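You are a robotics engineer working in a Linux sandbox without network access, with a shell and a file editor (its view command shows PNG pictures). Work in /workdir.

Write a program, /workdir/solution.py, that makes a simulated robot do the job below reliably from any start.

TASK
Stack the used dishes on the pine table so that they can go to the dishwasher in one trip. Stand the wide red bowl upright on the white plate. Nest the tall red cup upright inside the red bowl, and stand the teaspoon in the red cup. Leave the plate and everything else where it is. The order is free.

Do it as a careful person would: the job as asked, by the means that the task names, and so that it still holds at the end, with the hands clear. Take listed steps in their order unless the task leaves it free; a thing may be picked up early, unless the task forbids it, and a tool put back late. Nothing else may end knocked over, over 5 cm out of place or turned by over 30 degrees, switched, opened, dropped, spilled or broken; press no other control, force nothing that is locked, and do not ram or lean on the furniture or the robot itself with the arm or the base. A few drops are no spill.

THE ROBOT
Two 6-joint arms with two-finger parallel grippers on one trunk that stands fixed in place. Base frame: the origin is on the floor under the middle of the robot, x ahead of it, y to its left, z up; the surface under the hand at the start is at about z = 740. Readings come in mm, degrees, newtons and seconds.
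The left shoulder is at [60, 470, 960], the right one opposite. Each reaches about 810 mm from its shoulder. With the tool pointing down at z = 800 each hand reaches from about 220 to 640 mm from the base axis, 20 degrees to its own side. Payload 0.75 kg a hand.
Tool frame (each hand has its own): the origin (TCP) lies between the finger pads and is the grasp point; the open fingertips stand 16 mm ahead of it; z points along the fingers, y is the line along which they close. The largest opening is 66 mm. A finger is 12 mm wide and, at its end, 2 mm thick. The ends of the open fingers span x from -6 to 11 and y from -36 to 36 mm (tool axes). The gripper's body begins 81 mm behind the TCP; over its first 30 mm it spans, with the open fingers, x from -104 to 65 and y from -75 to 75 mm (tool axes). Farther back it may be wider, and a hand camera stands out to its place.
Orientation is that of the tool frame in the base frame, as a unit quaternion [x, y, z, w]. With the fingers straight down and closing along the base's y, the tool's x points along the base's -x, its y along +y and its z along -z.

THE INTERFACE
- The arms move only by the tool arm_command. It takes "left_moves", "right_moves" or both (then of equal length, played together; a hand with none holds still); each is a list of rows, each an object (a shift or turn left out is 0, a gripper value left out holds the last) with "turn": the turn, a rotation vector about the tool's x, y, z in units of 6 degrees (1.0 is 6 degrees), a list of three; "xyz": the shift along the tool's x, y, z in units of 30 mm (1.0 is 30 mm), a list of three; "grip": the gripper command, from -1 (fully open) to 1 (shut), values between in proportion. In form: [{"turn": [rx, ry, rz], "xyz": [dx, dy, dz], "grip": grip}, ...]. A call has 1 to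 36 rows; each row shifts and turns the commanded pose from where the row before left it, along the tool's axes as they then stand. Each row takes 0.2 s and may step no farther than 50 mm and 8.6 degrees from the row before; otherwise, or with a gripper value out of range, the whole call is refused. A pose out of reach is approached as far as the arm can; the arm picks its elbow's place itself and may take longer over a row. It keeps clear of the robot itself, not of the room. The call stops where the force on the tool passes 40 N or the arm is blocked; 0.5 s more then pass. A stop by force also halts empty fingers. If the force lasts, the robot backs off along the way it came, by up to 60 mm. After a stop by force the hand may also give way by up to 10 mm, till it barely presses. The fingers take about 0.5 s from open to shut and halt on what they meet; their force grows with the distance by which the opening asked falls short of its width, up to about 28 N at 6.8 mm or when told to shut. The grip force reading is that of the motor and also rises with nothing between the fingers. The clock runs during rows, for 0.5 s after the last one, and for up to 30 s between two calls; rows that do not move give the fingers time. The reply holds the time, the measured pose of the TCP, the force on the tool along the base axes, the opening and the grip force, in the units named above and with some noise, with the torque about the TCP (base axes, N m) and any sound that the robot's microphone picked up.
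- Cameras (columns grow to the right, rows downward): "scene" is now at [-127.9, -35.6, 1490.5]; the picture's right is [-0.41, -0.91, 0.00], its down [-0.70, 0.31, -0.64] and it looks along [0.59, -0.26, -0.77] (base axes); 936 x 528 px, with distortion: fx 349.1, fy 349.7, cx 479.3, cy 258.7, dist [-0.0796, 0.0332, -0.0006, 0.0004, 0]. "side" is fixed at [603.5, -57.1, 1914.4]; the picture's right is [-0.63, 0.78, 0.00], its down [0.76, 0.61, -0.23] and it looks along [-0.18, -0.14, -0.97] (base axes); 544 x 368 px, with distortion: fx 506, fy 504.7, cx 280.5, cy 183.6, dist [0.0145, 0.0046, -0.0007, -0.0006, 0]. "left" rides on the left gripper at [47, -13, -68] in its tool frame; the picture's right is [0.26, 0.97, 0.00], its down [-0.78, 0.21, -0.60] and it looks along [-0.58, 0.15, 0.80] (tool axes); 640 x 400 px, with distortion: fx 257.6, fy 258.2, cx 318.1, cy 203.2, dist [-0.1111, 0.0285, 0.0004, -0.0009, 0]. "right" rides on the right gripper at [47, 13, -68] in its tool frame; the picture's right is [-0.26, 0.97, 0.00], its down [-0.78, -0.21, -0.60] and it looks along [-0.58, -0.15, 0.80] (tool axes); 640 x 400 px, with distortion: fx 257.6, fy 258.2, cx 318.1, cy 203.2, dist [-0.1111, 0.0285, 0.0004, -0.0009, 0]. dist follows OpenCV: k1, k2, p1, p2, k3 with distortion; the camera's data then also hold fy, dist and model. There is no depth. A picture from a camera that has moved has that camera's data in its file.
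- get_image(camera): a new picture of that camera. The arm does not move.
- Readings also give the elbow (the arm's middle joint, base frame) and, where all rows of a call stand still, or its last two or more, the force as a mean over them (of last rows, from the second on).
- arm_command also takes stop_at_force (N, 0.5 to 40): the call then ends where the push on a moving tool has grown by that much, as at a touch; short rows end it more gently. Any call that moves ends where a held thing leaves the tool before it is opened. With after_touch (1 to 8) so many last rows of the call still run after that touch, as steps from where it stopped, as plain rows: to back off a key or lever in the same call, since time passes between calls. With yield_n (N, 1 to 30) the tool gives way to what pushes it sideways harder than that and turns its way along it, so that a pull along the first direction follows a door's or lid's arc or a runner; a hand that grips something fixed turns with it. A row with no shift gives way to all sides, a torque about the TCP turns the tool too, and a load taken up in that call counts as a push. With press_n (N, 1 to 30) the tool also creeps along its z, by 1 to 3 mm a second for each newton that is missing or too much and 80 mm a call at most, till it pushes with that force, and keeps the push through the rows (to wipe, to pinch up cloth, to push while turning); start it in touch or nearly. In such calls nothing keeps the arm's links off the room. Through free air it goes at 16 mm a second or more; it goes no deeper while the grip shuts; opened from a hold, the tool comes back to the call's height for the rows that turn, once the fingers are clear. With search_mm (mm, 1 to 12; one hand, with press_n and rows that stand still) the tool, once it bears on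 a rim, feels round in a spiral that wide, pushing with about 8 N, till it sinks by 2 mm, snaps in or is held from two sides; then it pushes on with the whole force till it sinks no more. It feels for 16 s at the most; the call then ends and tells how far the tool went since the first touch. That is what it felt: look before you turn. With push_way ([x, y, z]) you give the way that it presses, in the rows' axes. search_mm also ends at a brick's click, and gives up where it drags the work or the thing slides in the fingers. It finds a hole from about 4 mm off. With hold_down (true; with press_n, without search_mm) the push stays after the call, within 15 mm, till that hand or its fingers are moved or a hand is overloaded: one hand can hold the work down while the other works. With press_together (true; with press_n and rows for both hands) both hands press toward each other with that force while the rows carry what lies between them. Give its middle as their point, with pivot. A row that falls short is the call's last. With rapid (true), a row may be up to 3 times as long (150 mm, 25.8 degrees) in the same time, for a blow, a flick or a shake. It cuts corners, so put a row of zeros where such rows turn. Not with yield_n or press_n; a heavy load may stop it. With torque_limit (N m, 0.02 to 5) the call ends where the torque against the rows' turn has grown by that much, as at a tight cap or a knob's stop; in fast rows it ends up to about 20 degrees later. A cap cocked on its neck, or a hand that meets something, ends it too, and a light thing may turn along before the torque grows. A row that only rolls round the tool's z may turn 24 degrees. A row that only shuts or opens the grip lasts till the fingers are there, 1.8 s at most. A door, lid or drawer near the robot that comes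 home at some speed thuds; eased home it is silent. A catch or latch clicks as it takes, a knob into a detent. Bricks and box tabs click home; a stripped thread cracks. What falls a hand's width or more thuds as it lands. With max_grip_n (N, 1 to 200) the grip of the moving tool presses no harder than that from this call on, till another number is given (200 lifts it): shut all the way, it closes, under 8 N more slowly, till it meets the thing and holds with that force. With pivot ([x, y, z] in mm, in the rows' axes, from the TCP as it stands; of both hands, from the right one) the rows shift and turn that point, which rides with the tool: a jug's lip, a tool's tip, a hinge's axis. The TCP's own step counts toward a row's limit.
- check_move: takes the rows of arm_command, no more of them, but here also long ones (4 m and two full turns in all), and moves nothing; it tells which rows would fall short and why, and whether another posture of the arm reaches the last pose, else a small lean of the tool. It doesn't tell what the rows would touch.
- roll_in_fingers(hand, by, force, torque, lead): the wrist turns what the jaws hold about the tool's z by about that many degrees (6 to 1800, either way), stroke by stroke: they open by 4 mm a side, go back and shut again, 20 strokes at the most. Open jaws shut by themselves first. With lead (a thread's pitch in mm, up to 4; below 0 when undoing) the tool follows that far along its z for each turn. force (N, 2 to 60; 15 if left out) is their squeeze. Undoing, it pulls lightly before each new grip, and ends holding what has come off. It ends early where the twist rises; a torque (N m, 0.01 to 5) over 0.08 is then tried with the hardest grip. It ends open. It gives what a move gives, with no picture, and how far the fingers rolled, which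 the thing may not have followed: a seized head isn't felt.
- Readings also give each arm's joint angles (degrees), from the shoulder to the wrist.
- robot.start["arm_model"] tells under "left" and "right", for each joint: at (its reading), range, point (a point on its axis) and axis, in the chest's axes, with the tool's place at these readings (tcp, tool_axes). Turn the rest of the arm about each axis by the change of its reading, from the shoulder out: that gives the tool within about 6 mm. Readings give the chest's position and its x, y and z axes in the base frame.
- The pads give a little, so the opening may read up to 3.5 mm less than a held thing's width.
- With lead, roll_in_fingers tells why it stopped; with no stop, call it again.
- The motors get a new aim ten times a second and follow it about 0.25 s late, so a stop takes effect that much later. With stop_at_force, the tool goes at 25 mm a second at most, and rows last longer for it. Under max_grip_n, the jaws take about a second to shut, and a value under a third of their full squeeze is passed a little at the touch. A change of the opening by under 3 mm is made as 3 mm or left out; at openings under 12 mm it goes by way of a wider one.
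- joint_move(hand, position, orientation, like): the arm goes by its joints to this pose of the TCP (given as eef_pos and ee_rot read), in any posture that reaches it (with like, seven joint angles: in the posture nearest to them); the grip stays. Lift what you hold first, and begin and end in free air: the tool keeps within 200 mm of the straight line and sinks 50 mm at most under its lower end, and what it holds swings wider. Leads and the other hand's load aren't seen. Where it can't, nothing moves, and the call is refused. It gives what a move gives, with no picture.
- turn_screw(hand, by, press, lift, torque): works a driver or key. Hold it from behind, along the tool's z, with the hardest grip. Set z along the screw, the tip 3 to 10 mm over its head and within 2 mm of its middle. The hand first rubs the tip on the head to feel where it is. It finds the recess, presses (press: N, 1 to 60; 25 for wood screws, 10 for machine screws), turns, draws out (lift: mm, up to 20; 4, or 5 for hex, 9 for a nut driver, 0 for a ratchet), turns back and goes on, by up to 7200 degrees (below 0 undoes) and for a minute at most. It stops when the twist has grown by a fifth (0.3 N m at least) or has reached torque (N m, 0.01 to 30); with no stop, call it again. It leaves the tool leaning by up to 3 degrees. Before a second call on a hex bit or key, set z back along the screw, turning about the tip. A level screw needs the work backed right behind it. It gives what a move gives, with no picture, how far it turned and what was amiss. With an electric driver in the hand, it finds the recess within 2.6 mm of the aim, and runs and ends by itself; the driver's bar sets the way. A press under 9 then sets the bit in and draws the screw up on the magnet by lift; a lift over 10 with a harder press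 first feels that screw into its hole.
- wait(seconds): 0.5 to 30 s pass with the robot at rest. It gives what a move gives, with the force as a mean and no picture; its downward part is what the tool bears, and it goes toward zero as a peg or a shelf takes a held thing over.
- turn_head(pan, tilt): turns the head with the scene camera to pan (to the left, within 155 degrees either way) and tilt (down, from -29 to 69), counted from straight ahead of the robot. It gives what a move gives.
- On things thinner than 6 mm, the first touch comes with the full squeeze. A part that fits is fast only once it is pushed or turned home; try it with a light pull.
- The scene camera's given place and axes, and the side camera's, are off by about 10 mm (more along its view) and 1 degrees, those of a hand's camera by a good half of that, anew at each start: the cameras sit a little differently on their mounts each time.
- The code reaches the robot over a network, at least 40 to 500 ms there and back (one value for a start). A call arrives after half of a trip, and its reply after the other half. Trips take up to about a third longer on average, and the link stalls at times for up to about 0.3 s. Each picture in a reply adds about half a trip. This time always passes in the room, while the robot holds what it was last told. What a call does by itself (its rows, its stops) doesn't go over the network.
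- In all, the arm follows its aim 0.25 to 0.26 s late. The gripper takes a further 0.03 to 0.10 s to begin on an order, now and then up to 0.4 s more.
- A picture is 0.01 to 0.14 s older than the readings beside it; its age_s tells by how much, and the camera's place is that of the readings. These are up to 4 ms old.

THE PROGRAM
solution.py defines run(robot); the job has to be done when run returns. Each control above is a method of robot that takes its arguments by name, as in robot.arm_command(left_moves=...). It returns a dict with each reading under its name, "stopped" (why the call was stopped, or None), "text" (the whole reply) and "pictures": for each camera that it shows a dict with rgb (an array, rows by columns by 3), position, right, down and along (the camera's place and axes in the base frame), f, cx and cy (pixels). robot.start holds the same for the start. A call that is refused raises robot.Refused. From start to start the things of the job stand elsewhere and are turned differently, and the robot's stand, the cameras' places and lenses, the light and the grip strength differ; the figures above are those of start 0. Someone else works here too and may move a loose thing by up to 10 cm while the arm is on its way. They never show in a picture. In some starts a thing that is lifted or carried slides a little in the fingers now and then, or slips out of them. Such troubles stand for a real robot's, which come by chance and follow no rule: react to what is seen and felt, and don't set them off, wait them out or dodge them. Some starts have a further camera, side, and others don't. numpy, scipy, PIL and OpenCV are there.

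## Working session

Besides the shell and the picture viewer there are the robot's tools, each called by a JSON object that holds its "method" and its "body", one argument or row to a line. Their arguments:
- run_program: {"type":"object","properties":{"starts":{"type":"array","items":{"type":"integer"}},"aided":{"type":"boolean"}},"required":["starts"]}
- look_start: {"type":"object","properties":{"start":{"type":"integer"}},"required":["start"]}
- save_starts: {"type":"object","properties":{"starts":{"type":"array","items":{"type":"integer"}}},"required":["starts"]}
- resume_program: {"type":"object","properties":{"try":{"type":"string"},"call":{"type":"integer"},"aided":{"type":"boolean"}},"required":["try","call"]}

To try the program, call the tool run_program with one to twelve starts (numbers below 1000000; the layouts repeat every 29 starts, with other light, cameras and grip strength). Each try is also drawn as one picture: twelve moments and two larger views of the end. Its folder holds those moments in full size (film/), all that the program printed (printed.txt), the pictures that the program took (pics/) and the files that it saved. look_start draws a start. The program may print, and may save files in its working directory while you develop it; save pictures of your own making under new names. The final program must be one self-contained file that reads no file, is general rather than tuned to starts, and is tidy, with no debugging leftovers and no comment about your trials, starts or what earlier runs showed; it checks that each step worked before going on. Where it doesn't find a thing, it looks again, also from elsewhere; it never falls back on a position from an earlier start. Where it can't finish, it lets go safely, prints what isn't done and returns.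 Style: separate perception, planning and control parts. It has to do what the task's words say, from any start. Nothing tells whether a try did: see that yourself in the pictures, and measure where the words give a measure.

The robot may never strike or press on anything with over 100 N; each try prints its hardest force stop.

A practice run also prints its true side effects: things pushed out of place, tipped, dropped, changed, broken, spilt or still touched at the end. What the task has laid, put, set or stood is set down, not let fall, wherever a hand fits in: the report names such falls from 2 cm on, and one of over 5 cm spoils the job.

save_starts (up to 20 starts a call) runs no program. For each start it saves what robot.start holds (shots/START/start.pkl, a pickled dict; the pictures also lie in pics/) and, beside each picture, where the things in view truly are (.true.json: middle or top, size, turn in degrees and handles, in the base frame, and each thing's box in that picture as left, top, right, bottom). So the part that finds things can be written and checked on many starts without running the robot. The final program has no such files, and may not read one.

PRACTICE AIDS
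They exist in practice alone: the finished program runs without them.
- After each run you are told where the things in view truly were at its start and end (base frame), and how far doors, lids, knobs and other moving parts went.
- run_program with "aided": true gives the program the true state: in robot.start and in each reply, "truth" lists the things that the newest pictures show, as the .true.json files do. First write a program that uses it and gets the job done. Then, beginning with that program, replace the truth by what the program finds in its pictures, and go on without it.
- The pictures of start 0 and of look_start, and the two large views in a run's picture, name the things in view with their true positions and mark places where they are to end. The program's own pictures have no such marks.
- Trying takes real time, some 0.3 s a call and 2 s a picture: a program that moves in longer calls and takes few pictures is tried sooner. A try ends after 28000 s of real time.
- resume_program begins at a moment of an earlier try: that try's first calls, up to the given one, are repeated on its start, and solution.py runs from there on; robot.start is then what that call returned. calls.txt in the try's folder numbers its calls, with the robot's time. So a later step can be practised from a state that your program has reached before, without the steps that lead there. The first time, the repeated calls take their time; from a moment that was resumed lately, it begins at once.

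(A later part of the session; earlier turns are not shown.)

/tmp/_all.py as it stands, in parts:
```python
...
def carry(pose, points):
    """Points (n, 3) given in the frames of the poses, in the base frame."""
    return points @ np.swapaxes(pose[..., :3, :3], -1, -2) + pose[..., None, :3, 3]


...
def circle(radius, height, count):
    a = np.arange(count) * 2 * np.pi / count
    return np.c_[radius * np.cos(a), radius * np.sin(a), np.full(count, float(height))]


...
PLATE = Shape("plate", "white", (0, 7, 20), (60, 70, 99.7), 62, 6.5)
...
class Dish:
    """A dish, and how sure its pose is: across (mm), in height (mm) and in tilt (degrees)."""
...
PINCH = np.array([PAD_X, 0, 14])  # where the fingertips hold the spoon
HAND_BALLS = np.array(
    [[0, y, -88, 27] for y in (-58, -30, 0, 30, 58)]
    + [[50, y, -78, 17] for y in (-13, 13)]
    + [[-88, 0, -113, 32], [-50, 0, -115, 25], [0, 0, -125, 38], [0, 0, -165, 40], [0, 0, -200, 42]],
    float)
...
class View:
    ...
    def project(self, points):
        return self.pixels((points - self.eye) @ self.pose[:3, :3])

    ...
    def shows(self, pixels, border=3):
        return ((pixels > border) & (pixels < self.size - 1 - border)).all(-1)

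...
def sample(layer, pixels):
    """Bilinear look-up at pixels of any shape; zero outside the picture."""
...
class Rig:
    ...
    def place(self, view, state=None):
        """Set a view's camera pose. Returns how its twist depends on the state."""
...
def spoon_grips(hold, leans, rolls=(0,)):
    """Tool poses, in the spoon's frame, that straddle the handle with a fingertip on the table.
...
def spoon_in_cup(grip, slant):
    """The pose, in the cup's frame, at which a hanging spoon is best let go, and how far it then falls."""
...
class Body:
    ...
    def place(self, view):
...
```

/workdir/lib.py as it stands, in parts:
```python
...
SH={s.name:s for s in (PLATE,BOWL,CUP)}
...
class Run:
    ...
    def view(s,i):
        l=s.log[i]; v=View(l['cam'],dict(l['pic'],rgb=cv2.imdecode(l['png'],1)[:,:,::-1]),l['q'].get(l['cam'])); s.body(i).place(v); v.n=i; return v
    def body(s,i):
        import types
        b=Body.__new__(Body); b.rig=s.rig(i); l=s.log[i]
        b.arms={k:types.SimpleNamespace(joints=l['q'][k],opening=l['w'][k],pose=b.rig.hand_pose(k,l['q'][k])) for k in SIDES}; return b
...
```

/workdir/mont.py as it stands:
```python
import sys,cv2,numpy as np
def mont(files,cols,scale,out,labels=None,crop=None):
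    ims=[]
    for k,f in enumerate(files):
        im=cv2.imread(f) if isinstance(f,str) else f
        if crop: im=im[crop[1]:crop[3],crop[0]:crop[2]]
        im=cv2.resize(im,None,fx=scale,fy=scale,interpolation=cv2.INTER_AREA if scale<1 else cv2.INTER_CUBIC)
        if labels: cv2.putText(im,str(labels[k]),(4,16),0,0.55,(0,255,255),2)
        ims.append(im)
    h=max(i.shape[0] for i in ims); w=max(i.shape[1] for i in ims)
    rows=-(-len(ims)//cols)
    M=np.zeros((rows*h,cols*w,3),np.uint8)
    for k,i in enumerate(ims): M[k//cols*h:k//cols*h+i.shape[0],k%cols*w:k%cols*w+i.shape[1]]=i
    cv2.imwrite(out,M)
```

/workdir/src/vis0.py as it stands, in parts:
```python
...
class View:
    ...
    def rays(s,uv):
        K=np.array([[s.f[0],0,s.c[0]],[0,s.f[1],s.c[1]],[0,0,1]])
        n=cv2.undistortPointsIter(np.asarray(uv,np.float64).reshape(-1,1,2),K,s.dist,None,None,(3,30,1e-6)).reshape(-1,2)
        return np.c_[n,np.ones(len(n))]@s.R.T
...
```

View /workdir/v/a.png

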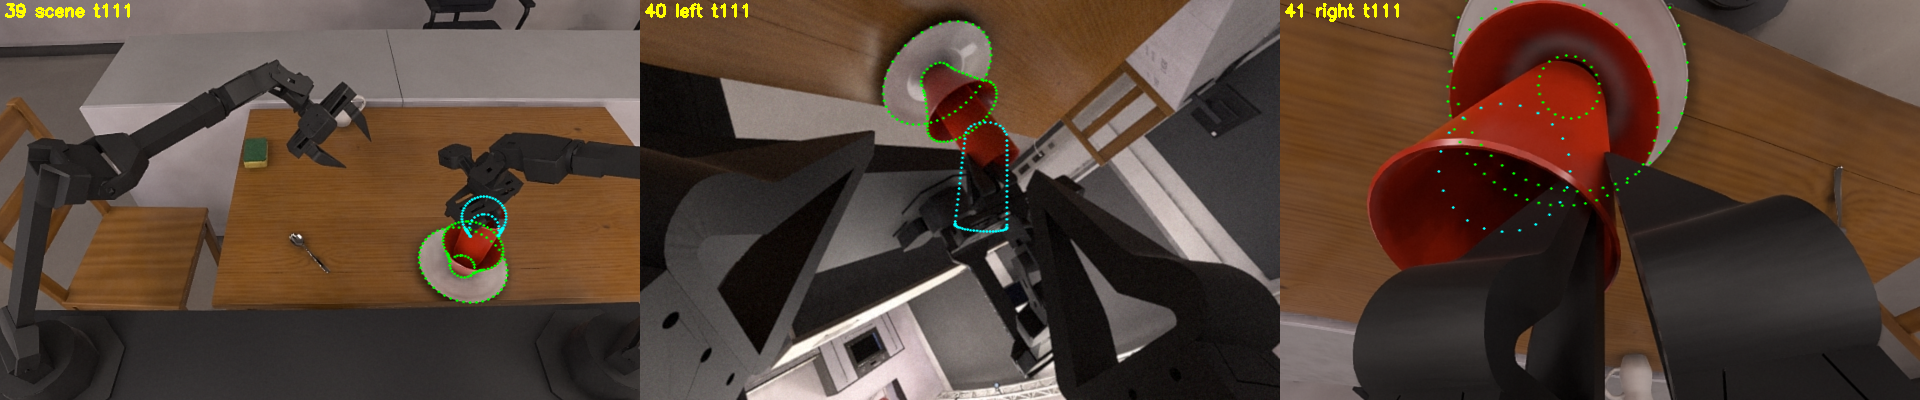

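```bash
cd /workdir && sed -n '/move_dish cup/,/move_spoon/p' runs/023_start105/out.txt | cut -c1-230 | head -120
```

```text
[  81.6] move_dish cup
[  81.6] watch
[  86.9]       l pace36 at [ 411.3  -45.9 1026.2] off [0.5 6.9 0.9] 1.2deg F [-17.1, 17.7, -5.2] w 66.0
[  86.9] take_dish cup
[  89.4]       r pace36 at [ 483.9 -393.8  939.2] off [-2.7 -0.7  3.7] 0.4deg F [-1.3, -1.0, 3.9] w 65.9
[  89.4]    fit ['s29', 'r30'] L  | plate [ 322.3 -306.4  740.1] t0.2 68/71 | bowl [ 318.4 -306.7  748.6] t0.4 141/149 | cup [ 500.6 -427.   739.7] t0.2 263/267
[  91.5]    right grip 36.0 -> 35.9 0.0 [ 485.9 -393.3  937.6] F [-1.6, -1.3, 2.5]
[  92.3]       r pace10 at [ 485.9 -393.3  937.6] off [-1.2  0.3  2. ] 0.3deg F [-3.5, -0.8, 0.5] w 35.9
[  94.4]       r pace10 at [ 489.2 -395.3  867.5] off [1.4 0.5 3.8] 0.4deg F [3.9, 1.7, 6.3] w 35.9
[  95.2]       r pace10 at [ 487.4 -395.6  864. ] off [-0.4  0.2  0.3] 0.4deg F [4.8, 2.3, 5.1] w 35.9
[  95.2]    fit ['s31', 'r32'] L  | plate [ 322.1 -306.2  740.1] t0.2 61/64 | bowl [ 318.2 -306.6  748.6] t0.4 142/149 | cup [ 500.8 -427.1  739.7] t0.2 173/184
[  97.2]    right grip 0 -> 3.0 33.3 [ 487.4 -396.3  863.4] F [3.5, 1.4, 7.8]
[  98.2]       r pace10 at [ 480.7 -398.4  864.9] off [ -6.6  -2.1 -18.6] 2.2deg F [-4.8, -0.4, -8.9] w 3.0
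[  99.2]       r pace10 at [ 486.9 -397.1  877.9] off [-0.4 -0.7 -5.5] 0.9deg F [-1.5, 0.5, -10.6] w 3.0
[  99.2] seat_dish cup
[  99.2]    fit ['s33', 'l34', 'r35'] L  | cup [ 499.8 -429.3  755.5] t1.0 261/265 | plate [605.9 346.5 740. ] t0.0 19/69 | bowl [ 318.8 -307.2  748.1] t0.2 220/272
[  99.2] carry_dish
[ 104.6]       r pace20 at [ 305.5 -278.3  990.5] off [ 2.2 -1.   5.8] 0.7deg F [10.4, 7.6, 3.2] w 2.7
[ 104.6]    fit ['s36', 'l37', 'r38'] L  | cup [ 320.4 -306.9  863.3] t0.8 195/212 | plate [ 322.2 -306.8  740.1] t0.2 111/167 | bowl [ 319.  -308.1  746.8] t0.6 256/311
[ 106.8]       r pace10 at [ 304.1 -277.6  992.6] off [-1.3 -0.5  2.5] 0.4deg F [-2.2, -1.6, -8.6] w 2.7
[ 109.0]       r pace10 at [ 308.1 -274.   929.6] off [ 2.7  3.1 12.6] 2.0deg F [2.1, 0.2, 6.7] w 2.7
[ 110.0]       r pace10 at [ 306.2 -276.4  919.4] off [0.8 0.7 2.4] 0.6deg F [1.8, 1.5, 6.4] w 2.7
[ 110.8]       r pace10 at [ 305.1 -277.3  917.4] off [-0.3 -0.2  0.4] 0.3deg F [2.0, 2.9, 6.5] w 2.7
[ 110.8]    fit ['s39', 'l40', 'r41'] -  | cup [ 318.8 -308.3  790.7] t0.2 140/279 | plate [ 322.1 -306.6  740.2] t0.2 107/169
[ 110.8]    fit ['s39', 'l40', 'r41'] -  | plate [ 322.2 -306.7  740.2] t0.2 105/150 | bowl [ 319.2 -307.7  746.6] t0.5 217/311
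[ 110.8]    fit ['s39', 'l40', 'r41'] -  | plate [ 322.2 -307.1  740.2] t0.2 105/150 | bowl [ 319.1 -308.2  746.6] t0.6 206/268 | cup [ 315.  -313.2  828.5] t5.8 33/90
[ 110.8]    fit ['s39', 'l40', 'r41'] -  | plate [ 322.3 -307.4  740.2] t0.2 105/152 | bowl [ 319.3 -308.3  746.7] t0.5 210/269 | cup [ 319.  -308.2  789.6] t3.1 142/225
[ 110.8]    fit ['s39', 'l40', 'r41'] -  | plate [ 322.4 -306.6  740.2] t0.2 104/151 | bowl [ 319.3 -307.5  746.8] t0.6 211/274 | cup [ 318.3 -308.3  811.1] t1.8 109/165
[ 110.8]    fit ['s39', 'l40', 'r41'] -  | plate [ 321.8 -306.8  740.2] t0.2 77/118 | bowl [ 318.4 -307.8  746.7] t0.7 164/236 | cup [ 327.3 -319.8  882.2] t35.0 42/92
[ 115.4]       r pace10 at [ 303.9 -279.4  911.5] off [-0.2 -1.7 -5.9] 1.4deg F [10.5, 6.9, 0.5] w 2.7
[ 116.2]       r pace10 at [ 304.8 -279.   913.8] off [ 0.6 -1.4 -3.6] 0.7deg F [10.1, 7.8, -2.0] w 2.7
[ 117.6]       r pace10 at [ 304.2 -275.9  892. ] off [0.  1.7 8.8] 1.3deg F [0.5, 1.6, 15.3] w 2.8
[ 118.3]       r pace10 at [ 304.4 -274.2  891.1] off [0.3 3.5 7.9] 1.7deg F [-5.5, 1.4, 23.6] w 2.8
[ 119.1]       r pace10 at [ 305.  -274.1  890.6] off [0.9 3.6 7.4] 1.8deg F [-9.9, 0.2, 31.3] w 2.9
[ 120.3] TROUBLE the right arm stopped: stopped in row 1 (right hand): the force on the tool passed its limit at 40 N (the readings are from after the stop); the commanded pose is now the measured one
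[ 120.3] PRINT Trying again: the right arm stopped: stopped in row 1 (right hand): the force on the tool passed its limit at 40 N (the readings are from after the stop); the commanded pose is now the measured one
[ 120.3] withdraw
[ 120.3] put_aside
[ 124.0]       l pace36 at [ 323.8  436.7 1096.2] off [-1.2  3.8  2.5] 1.3deg F [10.9, 0.3, 5.1] w 66.0
[ 124.0] stand_dish
[ 124.0]    fit ['s42', 'l43', 'r44'] L  | cup [ 324.1 -306.4  766. ] t3.2 194/201 | plate [ 322.4 -306.2  740.2] t0.2 118/122 | bowl [ 322.4 -305.3  747.7] t0.4 204/239
[ 124.0] carry_dish
[ 129.8]       r pace20 at [ 397.4 -131.   901. ] off [-0.2 -1.1  4.6] 0.3deg F [2.8, 3.2, 6.0] w 2.6
[ 130.6]       r pace10 at [ 397.5 -130.9  900.6] off [-0.1 -1.   4.1] 0.4deg F [3.6, 3.1, 6.1] w 2.7
[ 131.4]       r pace10 at [ 397.9 -130.5  896.5] off [ 0.3 -0.6  0.1] 0.3deg F [-0.6, -1.4, 3.8] w 2.7
[ 131.4]    fit ['s45', 'l46', 'r47'] L  | cup [ 407.9 -157.   768. ] t2.8 290/309 | plate [ 322.5 -306.9  740.3] t0.3 96/102 | bowl [ 318.  -306.4  747.2] t0.4 248/271
[ 133.8]       r pace10 at [ 397.4 -128.7  879. ] off [1.2 0.4 2. ] 0.2deg F [2.0, 1.0, 4.9] w 2.7
[ 133.8] set_dish_down
[ 135.9]    touch [ 397.  -128.2  867.8] [3.3, 3.3, 6.3] tips 851.4
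[ 135.9]    fit ['s48', 'l49', 'r50'] L  | cup [ 410.9 -158.1  741.3] t0.1 287/304 | plate [ 322.4 -306.8  740.3] t0.3 97/103 | bowl [ 317.9 -306.2  747.4] t0.2 240/267
[ 135.9] release_dish
[ 139.2]    right grip 36.0 -> 35.7 0.1 [ 396.6 -128.7  867.4] F [-1.2, -1.2, -0.2]
[ 140.1]       r pace10 at [ 393.3 -132.2  868.2] off [ -3.2  -3.5 -11.1] 1.5deg F [-4.7, -6.5, -7.4] w 35.7
[ 140.9]       r pace10 at [ 395.3 -129.3  873. ] off [-1.2 -0.6 -6.4] 1.1deg F [-3.6, -2.9, -8.7] w 35.7
[ 142.9]       r pace10 at [ 395.  -126.1  930.1] off [-0.6  0.5 -9.2] 1.3deg F [-0.9, -2.7, -9.0] w 35.7
[ 146.0]       r pace36 at [ 321.5 -432.2 1093.6] off [ 1.  -2.2  3.2] 0.5deg F [11.3, 0.1, 4.5] w 35.7
[ 148.6]    right grip 66.0 -> 65.7 0.0 [ 319.7 -430.2 1090.9] F [-2.6, -0.5, -3.9]
[ 148.6] survey
[ 148.6] other_views
[ 148.6]    fit ['s51', 'l52', 'r53'] L  | plate [ 323.5 -306.5  740.4] t0.4 108/117 | bowl [ 319.3 -306.   747.2] t0.5 376/401 | cup [ 411.3 -157.8  741.1] t0.1 417/425
[ 148.6] move_dish cup
[ 148.6] watch
[ 153.4]       l pace36 at [ 216.6   30.6 1064.5] off [0.3 8.1 5.7] 1.1deg F [-4.3, 10.3, -2.6] w 66.0
[ 153.4] take_dish cup
[ 156.7]       r pace36 at [ 414.6 -126.2  939.3] off [-1.  -4.   2.2] 0.6deg F [-4.9, -5.5, 2.8] w 65.7
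[ 156.7]    fit ['s54', 'r55'] L  | plate [ 322.7 -306.8  740.4] t0.3 73/81 | bowl [ 318.7 -307.1  746. ] t0.7 184/201 | cup [ 411.1 -158.   741.1] t0.1 287/289
[ 158.6]    right grip 36.0 -> 35.7 0.1 [ 414.6 -125.3  938.4] F [-8.0, -7.6, 1.6]
[ 159.4]       r pace10 at [ 414.6 -125.3  938.4] off [-0.7 -2.8  1.3] 0.4deg F [-6.7, -7.1, 0.3] w 35.7
[ 161.7]       r pace10 at [ 416.2 -124.3  868.7] off [1.1 0.4 3.6] 0.3deg F [3.8, 3.2, 6.1] w 35.7
[ 162.5]       r pace10 at [ 414.8 -124.4  866. ] off [-0.3  0.3  0.9] 0.2deg F [2.0, 2.5, 4.8] w 35.7
[ 162.5]    fit ['s56', 'r57'] L  | plate [ 322.6 -306.6  740.4] t0.3 68/75 | bowl [ 318.3 -306.3  747.3] t0.3 156/174 | cup [ 411.1 -158.   741. ] t0.1 209/221
[ 164.4]    right grip 0 -> 2.2 32.8 [ 415.  -124.1  864.8] F [4.5, 5.1, 6.8]
[ 165.4]       r pace10 at [ 411.7 -127.5  869.3] off [ -3.3  -3.4 -15.5] 1.7deg F [-6.4, -7.2, -5.9] w 2.2
[ 166.4]       r pace10 at [ 413.2 -125.5  873.1] off [ -1.8  -1.4 -11.6] 1.4deg F [-1.4, -2.6, -9.9] w 2.2
[ 167.2]       r pace10 at [ 414.  -124.7  884.3] off [-1.  -0.6 -0.5] 0.3deg F [4.8, 3.5, -6.1] w 2.2
[ 167.2] seat_dish cup
[ 167.2]    fit ['s58', 'l59', 'r60'] L  | cup [ 408.9 -161.1  761.1] t1.8 293/303 | plate [ 322.6 -306.6  740.5] t0.3 125/132 | bowl [ 318.8 -306.5  747. ] t0.3 265/312
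[ 167.2] carry_dish
[ 172.4]       r pace20 at [ 323.1 -272.5  995.9] off [ 0.2  1.1 10.7] 1.3deg F [8.7, 7.8, 3.7] w 2.2
[ 172.4]    fit ['s61', 'l62', 'r63'] L  | cup [ 321.5 -304.7  870.6] t1.2 230/244 | plate [ 322.3 -306.3  740.6] t0.3 147/159 | bowl [ 318.3 -306.1  747.4] t0.3 291/312
[ 174.7]       r pace10 at [ 320.9 -273.4  998.6] off [-0.8 -0.6  3.1] 0.9deg F [0.3, -1.2, -9.5] w 2.2
[ 176.8]       r pace10 at [ 324.7 -270.5  933.6] off [ 3.   2.2 16.2] 2.6deg F [0.8, 2.7, 6.3] w 2.2
[ 177.8]       r pace10 at [ 322.3 -271.6  920.5] off [0.6 1.1 3. ] 0.7deg F [1.6, 1.6, 5.8] w 2.2
[ 178.6]       r pace10 at [ 320.8 -272.8  918.5] off [-0.9  0.   1.1] 0.3deg F [1.0, 0.9, 6.1] w 2.2
[ 178.6]    fit ['s64', 'l65', 'r66'] L  | cup [ 315.9 -304.7  793. ] t0.8 226/244 | plate [ 322.5 -306.2  740.7] t0.3 142/153 | bowl [ 317.9 -305.6  747.8] t0.3 237/263
[ 180.8]       r pace10 at [ 319.4 -272.4  905.3] off [-1.   0.1  2.2] 0.5deg F [2.3, 0.3, 6.3] w 2.2
[ 181.7]       r pace10 at [ 319.1 -273.4  901.5] off [-1.3 -0.9 -1.6] 0.8deg F [-0.9, -2.0, 5.1] w 2.2
[ 182.5]       r pace10 at [ 319.3 -273.6  901.5] off [-1.1 -1.1 -1.6] 0.6deg F [-2.0, -2.6, 1.9] w 2.2
[ 183.2]       r pace10 at [ 319.4 -273.2  901.5] off [-1.  -0.7 -1.6] 0.4deg F [-2.0, -3.3, 2.1] w 2.2
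[ 184.0]       r pace10 at [ 319.4 -273.2  901.5] off [-1.  -0.7 -1.6] 0.4deg F [-4.1, -4.6, -2.5] w 2.2
[ 184.0]    fit ['s67', 'l68', 'r69'] L  | cup [ 317.6 -307.1  776.9] t0.3 229/238 | plate [ 322.6 -306.3  740.8] t0.3 131/142 | bowl [ 318.  -305.9  747.5] t0.4 221/254
[ 186.2]       r pace4 at [ 321.8 -271.3  900.3] off [2.4 1.9 4.7] 0.6deg F [0.5, 1.7, 5.9] w 2.2
[ 187.0]       r pace10 at [ 320.3 -273.1  895.9] off [0.9 0.  0.4] 0.2deg F [1.1, 1.8, 7.6] w 2.2
[ 187.0] release_dish
[ 188.4]    right grip 36.0 -> 36.2 0.0 [ 320.1 -272.9  895.9] F [1.4, 0.9, 1.7]
[ 189.3]       r pace10 at [ 317.9 -274.6  898.2] off [-2.2 -1.7 -9.8] 1.2deg F [-5.4, -2.6, -6.0] w 36.2
[ 190.1]       r pace10 at [ 318.5 -274.3  902.3] off [-1.6 -1.3 -5.7] 0.9deg F [-1.1, -1.2, -9.7] w 36.2
[ 192.1]       r pace10 at [ 319.2 -271.1  961.7] off [-0.6 -0.9 -6.2] 1.0deg F [0.1, -0.8, -9.4] w 36.2
[ 192.1] withdraw
[ 195.4]       r pace36 at [ 320.6 -432.1 1084.9] off [-0.1 -1.8 -5.9] 1.3deg F [0.3, 0.3, -9.5] w 36.2
[ 196.4]    right grip 66.0 -> 66.0 0.0 [ 320.2 -431.7 1086.4] F [4.5, 1.1, -3.3]
[ 199.6]       l pace36 at [ 324.9  434.3 1094.9] off [-2.4 -0.3 -1.6] 0.9deg F [11.5, -0.4, 3.7] w 66.0
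[ 199.6] survey
[ 199.6] other_views
[ 199.6]    fit ['s70', 'l71', 'r72'] L  | plate [ 322.8 -306.5  740.7] t0.3 117/127 | bowl [ 319.3 -305.8  746.9] t0.6 257/288 | cup [ 319.3 -306.8  767.3] t0.9 321/332
[ 199.6] locate_spoon
[ 199.6] other_views
[ 199.6]    spoon ['s70', 'l71', 'r72'] 1.37 [370.2  46.  747. ] yaw 40 z 742
[ 199.6] move_spoon
```

```bash
cd /workdir && cat > t34.py <<'E'
from lib import *
rows=[];rob=[]
for d in sorted(glob.glob('runs/023_*'))+sorted(glob.glob('runs/022_*')):
    r=Run(os.path.basename(d))
    for i,l in enumerate(r.log):
        if i%2 or 'dishes' not in l or 'plate' not in dict(l['dishes']): continue
        v=r.view(i); v.pose=l['pose']; ds=[Dish(SH[n],T) for n,T in l['dishes']]; pl=[x for x in ds if x.shape is PLATE][0]
        px=v.project(carry(pl.pose,circle(92,18,48)))
        tone=v.maps['tone']; light=np.exp(tone[...,0])-.1; blue=tone[...,1]/2.5
        ok=v.shows(px)&(sample(v.maps['red'],px)<.1)&(sample(v.maps['wood'],px)<.3)
        keep=v.maps['dark']; v.maps['dark']=0*keep; r.body(i).place(v); m=v.maps['robot']
        ok&=sample(m,px)<.1
        if ok.sum()>30: rows.append((d[-3:],i,l['cam'],*np.percentile(sample(light,px[ok]),[15,50]),*np.percentile(sample(blue,px[ok]),[15,50])))
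        if l['cam']!='scene':
            m=cv2.erode(m,np.ones((15,15)))>.5
            if m.sum()>1000: rob.append(np.percentile(light[m],[50,90,97]))
a=np.array([x[3:] for x in rows]); np.set_printoptions(precision=2)
print(len(a)); print(np.percentile(a,[1,3,10,25,50,90],axis=0)); print(np.percentile(rob,[10,50,90,99],axis=0))
for x in sorted(rows,key=lambda x:x[4])[:14]: print(x[:3],np.array(x[3:]))
E
python3 t34.py
```

```text
344
[[1.06 1.28 0.68 0.71]
 [1.08 1.3  0.71 0.75]
 [1.11 1.32 0.79 0.83]
 [1.25 1.36 0.81 0.84]
 [1.31 1.42 0.84 0.89]
 [1.42 1.62 0.93 0.96]]
[[0.19 0.61 1.  ]
 [0.28 0.94 1.23]
 [0.35 1.19 1.49]
 [0.46 1.3  1.91]]
('101', 60, 'left') [1.15 1.22 0.75 0.78]
('112', 62, 'right') [1.02 1.27 0.82 0.87]
('102', 56, 'left') [1.18 1.28 0.77 0.8 ]
('110', 60, 'left') [1.25 1.28 0.73 0.75]
('108', 200, 'left') [1.08 1.29 0.82 0.87]
('108', 208, 'right') [1.06 1.29 0.85 0.91]
('108', 182, 'left') [1.12 1.29 0.83 0.88]
('108', 172, 'left') [1.12 1.29 0.81 0.88]
('108', 170, 'right') [1.09 1.29 0.83 0.89]
('101', 56, 'scene') [1.22 1.3  0.83 0.87]
('108', 140, 'left') [1.12 1.3  0.81 0.88]
('108', 180, 'right') [1.06 1.3  0.86 0.91]
('108', 80, 'scene') [1.07 1.3  0.79 0.83]
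('108', 160, 'scene') [1.08 1.3  0.79 0.83]
```

```bash
cd /workdir && cat > t34.py <<'E'
from lib import *
rows=[]
for d in sorted(glob.glob('runs/023_*'))+sorted(glob.glob('runs/022_*'))+sorted(glob.glob('runs/018_*')):
    r=Run(os.path.basename(d)); P=None
    for i,l in enumerate(r.log):
        if i>110 or 'dishes' not in l: continue
        ds=[Dish(SH[n],T) for n,T in l['dishes']]
        if i<8: continue
        if P is None: P=[x for x in ds if x.shape is PLATE][0]
        v=r.view(i); v.pose=l['pose']; pl=P
        px=v.project(carry(pl.pose,circle(92,18,48))); po=v.project(carry(pl.pose,circle(125,0,48)))
        tone=v.maps['tone']; light=np.exp(tone[...,0])-.1; blue=tone[...,1]/2.5
        ok=v.shows(px)&v.shows(po)&(sample(v.maps['red'],px)<.1)&(sample(light,px)>.6)
        keep=v.maps['dark']; v.maps['dark']=0*keep; r.body(i).place(v); m=v.maps['robot']
        ok&=(sample(m,px)<.1)&(sample(m,po)<.1)
        rr,g,b=v.image.transpose(2,0,1); raw=b/(rr+4)
        if ok.sum()>20: rows.append((d[-3:],i,l['cam'],*[np.median(sample(L,p[ok])) for L in (light,blue,raw,v.maps['white']) for p in (px,po)]))
a=np.array([x[3:] for x in rows]); np.set_printoptions(precision=2)
print(len(a),'light in/out, blue in/out, raw in/out, white in/out'); print(np.percentile(a,[1,3,10,25,50,90,99],axis=0))
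for x in sorted(rows,key=lambda x:x[9])[:40:2]: print(x[:3],np.array(x[3:]))
E
python3 t34.py
```

```text
1101 light in/out, blue in/out, raw in/out, white in/out
[[1.22 0.71 0.7  0.28 0.73 0.24 0.61 0.  ]
 [1.26 0.77 0.75 0.28 0.75 0.27 0.91 0.  ]
 [1.3  0.82 0.81 0.3  0.78 0.28 1.   0.  ]
 [1.34 0.86 0.84 0.31 0.81 0.3  1.   0.  ]
 [1.39 0.91 0.86 0.35 0.85 0.35 1.   0.  ]
 [1.6  1.03 0.95 0.48 0.93 0.49 1.   0.  ]
 [1.75 1.3  1.   0.7  1.17 0.77 1.   0.54]]
('105', 34, 'left') [1.37 1.12 0.65 0.47 0.83 0.6  0.27 0.  ]
('109', 15, 'left') [1.37 1.01 0.67 0.44 0.85 0.55 0.33 0.  ]
('105', 40, 'left') [1.38 1.24 0.67 0.49 0.83 0.62 0.36 0.  ]
('105', 15, 'left') [1.43 1.4  0.68 0.65 0.88 0.83 0.49 0.23]
('102', 29, 'left') [1.29 0.93 0.7  0.35 0.73 0.37 0.54 0.  ]
('t64', 62, 'left') [1.36 0.91 0.7  0.39 0.84 0.47 0.58 0.  ]
('105', 21, 'left') [1.4  1.03 0.7  0.42 0.85 0.5  0.61 0.  ]
('102', 26, 'left') [1.32 0.97 0.71 0.37 0.74 0.38 0.66 0.  ]
('101', 55, 'right') [1.35 1.06 0.7  0.45 0.86 0.55 0.68 0.  ]
('109', 56, 'left') [1.42 0.94 0.71 0.39 0.8  0.44 0.69 0.  ]
('t61', 61, 'left') [1.24 0.79 0.74 0.33 0.79 0.35 0.72 0.  ]
('t61', 80, 'right') [1.17 0.84 0.79 0.33 0.73 0.3  0.73 0.  ]
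('110', 60, 'left') [1.27 0.89 0.74 0.42 0.79 0.44 0.8  0.  ]
('111', 37, 'left') [1.39 1.2  0.73 0.7  0.85 0.82 0.81 0.45]
('t64', 37, 'left') [1.49 1.01 0.73 0.38 0.87 0.45 0.84 0.  ]
('101', 60, 'left') [1.22 0.74 0.77 0.43 0.88 0.49 0.84 0.  ]
('t63', 24, 'left') [1.35 1.25 0.74 0.66 0.89 0.81 0.9  0.28]
('t61', 37, 'left') [1.22 0.87 0.79 0.36 0.84 0.38 0.91 0.  ]
('108', 40, 'left') [1.32 0.96 0.79 0.38 0.8  0.38 0.92 0.  ]
('103', 65, 'left') [1.3  0.89 0.75 0.34 0.86 0.38 0.93 0.  ]
```

```bash
cd /workdir && python3 - <<'E'
from lib import *
for hold in (26,34,40,46,52,60):
    for lean in (30,45,52):
        g=spoon_grips(hold,(lean,))
        out=f'hold {hold} lean {lean} pinch {carry(g[0],PINCH[None])[0]} '
        for grip in g:
            body=carry(grip,HAND_BALLS[:,:3])[:,2]-HAND_BALLS[:,3]
            out+=f' | body {body.min():.0f} falls '+str([spoon_in_cup(grip,s)[1] for s in (-21,-14,-7,0,7)]).replace('np.float64','')
        print(out)
E
grep -h -A1 -E "grip 0" runs/023_*/out.txt | grep "grip 0" | awk '{print $0}' | grep -E " 7[45][0-9]\.[0-9 ]\]" | cut -c1-110; grep -l "lay_spoon" runs/02[123]*/out.txt
```

```text
hold 26 lean 30 pinch [25.   0.   4.2]  | body 44 falls [inf, (20.0), (22.0), (28.0), (32.0)] | body 36 falls [inf, (20.0), (22.0), (28.0), (34.0)]
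hold 26 lean 45 pinch [24.6  0.   4.9]  | body 20 falls [inf, (8.0), (10.0), (18.0), (26.0)] | body -2 falls [inf, (8.0), (10.0), (18.0), (26.0)]
hold 26 lean 52 pinch [24.4  0.   5.2]  | body 9 falls [inf, (8.0), (8.0), (12.0), (22.0)] | body -21 falls [inf, (8.0), (8.0), (12.0), (22.0)]
hold 34 lean 30 pinch [33.   0.   4.2]  | body 44 falls [inf, (28.0), (30.0), (36.0), (40.0)] | body 36 falls [inf, (28.0), (30.0), (36.0), (40.0)]
hold 34 lean 45 pinch [32.6  0.   4.9]  | body 20 falls [inf, (16.0), (18.0), (26.0), (32.0)] | body -2 falls [inf, (16.0), (18.0), (26.0), (34.0)]
hold 34 lean 52 pinch [32.4  0.   5.2]  | body 9 falls [inf, (12.0), (12.0), (20.0), (28.0)] | body -21 falls [inf, (10.0), (12.0), (22.0), (30.0)]
hold 40 lean 30 pinch [39.   0.   4.2]  | body 44 falls [inf, (34.0), (36.0), (40.0), inf] | body 36 falls [inf, (34.0), (36.0), (40.0), inf]
hold 40 lean 45 pinch [38.6  0.   4.9]  | body 20 falls [inf, (22.0), (24.0), (32.0), (38.0)] | body -2 falls [inf, (22.0), (24.0), (32.0), (38.0)]
hold 40 lean 52 pinch [38.4  0.   5.2]  | body 9 falls [inf, (16.0), (18.0), (28.0), (34.0)] | body -21 falls [inf, (16.0), (18.0), (28.0), (36.0)]
hold 46 lean 30 pinch [45.   0.   4.2]  | body 44 falls [inf, (40.0), inf, inf, inf] | body 36 falls [inf, (40.0), (40.0), inf, inf]
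hold 46 lean 45 pinch [44.6  0.   4.9]  | body 20 falls [inf, (28.0), (30.0), (38.0), inf] | body -2 falls [inf, (28.0), (30.0), (38.0), inf]
hold 46 lean 52 pinch [44.4  0.   5.2]  | body 9 falls [inf, (24.0), (26.0), (34.0), (40.0)] | body -21 falls [inf, (22.0), (24.0), (34.0), (40.0)]
hold 52 lean 30 pinch [51.   0.   4.2]  | body 44 falls [inf, inf, inf, inf, inf] | body 36 falls [inf, inf, inf, inf, inf]
hold 52 lean 45 pinch [50.6  0.   4.9]  | body 20 falls [inf, (36.0), (36.0), inf, inf] | body -2 falls [inf, (36.0), (36.0), inf, inf]
hold 52 lean 52 pinch [50.4  0.   5.2]  | body 9 falls [inf, (30.0), (32.0), (40.0), inf] | body -21 falls [inf, (30.0), (30.0), (40.0), inf]
hold 60 lean 30 pinch [59.   0.   4.2]  | body 44 falls [inf, inf, inf, inf, inf] | body 36 falls [inf, inf, inf, inf, inf]
hold 60 lean 45 pinch [58.6  0.   4.9]  | body 20 falls [inf, inf, inf, inf, inf] | body -2 falls [inf, inf, inf, inf, inf]
hold 60 lean 52 pinch [58.4  0.   5.2]  | body 9 falls [inf, (38.0), (40.0), inf, inf] | body -21 falls [inf, (38.0), (38.0), inf, inf]
[ 260.9]    right grip 0 -> 7.0 26.2 [366.5 -98.4 759.4] F [7.7, 2.4, 1.8]
[ 180.2]    left grip 0 -> 8.2 23.5 [411.5 308.5 758.4] F [-3.0, -0.2, 4.7]
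[ 187.8]    right grip 0 -> 4.7 22.0 [308.3  54.3 759.9] F [1.1, 4.5, 3.7]
[ 242.9]    right grip 0 -> 7.5 22.5 [ 496.4 -371.   758.4] F [-5.2, -1.0, 2.6]
[ 276.3]    right grip 0 -> 7.5 22.0 [ 496.  -376.7  759. ] F [-9.6, 0.4, 5.0]
[ 310.4]    right grip 0 -> 7.7 22.1 [ 494.9 -382.7  759.4] F [-8.1, -0.2, 4.7]
[ 219.8]    right grip 0 -> 7.3 33.3 [333.1  15.2 759.2] F [-1.7, -2.5, 0.7]
[ 151.4]    left grip 0 -> 5.0 19.8 [314.5 108.2 758.2] F [-1.3, 1.6, 2.7]
[ 286.2]    left grip 0 -> 7.4 28.9 [307.4 242.7 759.4] F [0.6, -0.1, 2.8]
[ 163.6]    left grip 0 -> 8.1 32.0 [396.8 131.  759.3] F [10.4, -13.5, 6.1]
[ 277.2]    left grip 0 -> 5.0 32.8 [339.  150.2 759. ] F [-4.0, 3.9, 1.8]
[ 208.0]    right grip 0 -> 5.3 21.0 [348.   45.7 758.3] F [0.3, -1.1, 1.9]
[ 263.7]    right grip 0 -> 7.7 21.3 [ 482.3 -359.9  759.2] F [-3.2, 0.2, 3.4]
[ 188.3]    left grip 0 -> 4.8 33.3 [321.6  88.7 757.8] F [0.0, 1.8, 2.1]
[ 239.3]    right grip 0 -> 7.2 33.0 [331.   90.9 758. ] F [-1.0, -2.8, 3.5]
[ 240.4]    right grip 0 -> 7.5 32.9 [ 340.  -203.7  759.5] F [3.0, -0.2, 0.1]
runs/021_start116/out.txt
runs/023_start102/out.txt
runs/023_start104/out.txt
runs/023_start106/out.txt
runs/023_start109/out.txt
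runs/023_start111/out.txt
runs/023_start112/out.txt
runs/023_start113/out.txt
```

```bash
cd /workdir && for d in $(grep -l "lay_spoon" runs/0*/out.txt); do echo -n "$d: "; awk '/take_spoon/{s=""} /grip 0 ->/{s=$0; sub(/.*->/,"",s); s=substr(s,1,10)" |"} / w [0-9.]+$/{s=s" "$NF} /lay_spoon/{print s}' $d; done
```

```text
runs/013_start4/out.txt:  4.8 32.9  | 4.8
runs/013_start6/out.txt:  4.8 33.4  | 4.8
runs/014_start12/out.txt:  4.8 25.1  | 4.8
runs/014_start7/out.txt:  4.6 33.0  | 4.6
runs/014_start8/out.txt:  5.1 32.7  | 5.1
runs/015_start15/out.txt:  5.0 32.8  | 5.0
runs/015_start19/out.txt:  4.9 31.7  | 4.9
runs/015_start25/out.txt:  4.6 33.2  | 4.6
runs/015_start26/out.txt:  1.9 32.7  | 1.9
runs/018_start58/out.txt:  5.1 28.2  | 5.1 5.1
 1.9 27.6  | 1.9 1.9
 5.0 27.8  | 5.0 5.0
runs/018_start59/out.txt:  4.8 33.1  | 4.8 4.8
runs/018_start60/out.txt:  4.5 24.2  | 4.5 4.5
runs/018_start61/out.txt:  4.8 33.0  | 4.8 4.8
 5.4 32.9  | 5.4 5.4
 5.4 32.8  | 5.4 5.8
runs/018_start62/out.txt:  4.9 31.3  | 4.9 4.9
runs/018_start74/out.txt:  4.8 33.0  | 4.8 4.8
runs/018_start86/out.txt:  4.6 30.5  | 4.6 4.6
runs/019_start61/out.txt:  4.8 33.4  | 4.5 4.5
runs/019_start74/out.txt:  5.0 32.4  | 5.0 5.0
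runs/020_start61/out.txt:  4.8 33.1  | 4.8 4.8
 8.0 33.0  | 8.0 8.0 8.0 8.0
 8.0 32.6  | 8.0 8.0 8.0 8.0
 7.4 33.2  | 7.4 7.4 7.4 7.4
 8.0 33.4  | 8.0 8.0 8.0 8.0
 8.0 33.0  | 8.0 8.0 8.0 8.0
 7.4 32.9  | 7.4 7.4 7.4 7.4
 8.0 32.4  | 8.0 8.0 8.0 8.0
 8.0 32.6  | 8.0 8.0 8.0 8.0
 7.7 32.5  | 7.7 7.7 7.7 7.7
 7.4 32.8  | 7.4 7.4 7.4 7.4
 7.0 33.4  | 7.0 7.0 1.0 1.0
 7.4 33.2  | 7.4 7.7 8.0 8.0
 8.0 33.1  | 8.0 8.0 8.0 8.0
 7.7 33.1  | 7.7 7.7 7.7 7.7
runs/020_start74/out.txt:  4.9 33.0  | 4.9 4.9
 7.6 33.0  | 7.4 7.4 7.4 7.4
 7.4 33.1  | 7.4 7.4 7.4 7.4
 7.0 33.0  | 7.0 7.1 7.1 7.1
 8.0 32.2  | 8.0 8.0 8.0 8.0
 8.0 33.2  | 8.0 8.0 8.2 8.2
 7.4 33.0  | 7.4 7.4 7.4 7.4
 8.0 33.1  | 8.0 8.0 8.0 8.0
 8.0 33.1  | 8.0 8.0 8.0 8.0
 7.3 33.1  | 7.3 7.3 7.3 7.3
 8.0 33.0  | 8.0 8.0 8.0 8.0
 7.3 32.9  | 7.3 7.3 7.3 7.3
 8.0 32.8  | 8.0 8.0 8.0 8.0
 8.0 33.6  | 8.0 8.0 8.0 8.0
 7.2 32.8  | 7.2 7.1 7.1 7.1
runs/021_start116/out.txt:  5.5 33.3  | 5.5 5.5
runs/023_start102/out.txt:  5.1 26.2  | 5.1 4.8
runs/023_start104/out.txt:  4.7 22.0  | 4.7 4.7
runs/023_start106/out.txt:  5.0 19.8  | 5.0 5.0
runs/023_start109/out.txt:  5.0 32.8  | 5.0 5.0
runs/023_start111/out.txt:  5.3 21.0  | 5.3 5.3
runs/023_start112/out.txt:  4.8 33.3  | 4.8 4.8
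runs/023_start113/out.txt:  4.5 33.2  | 4.5 4.5
```

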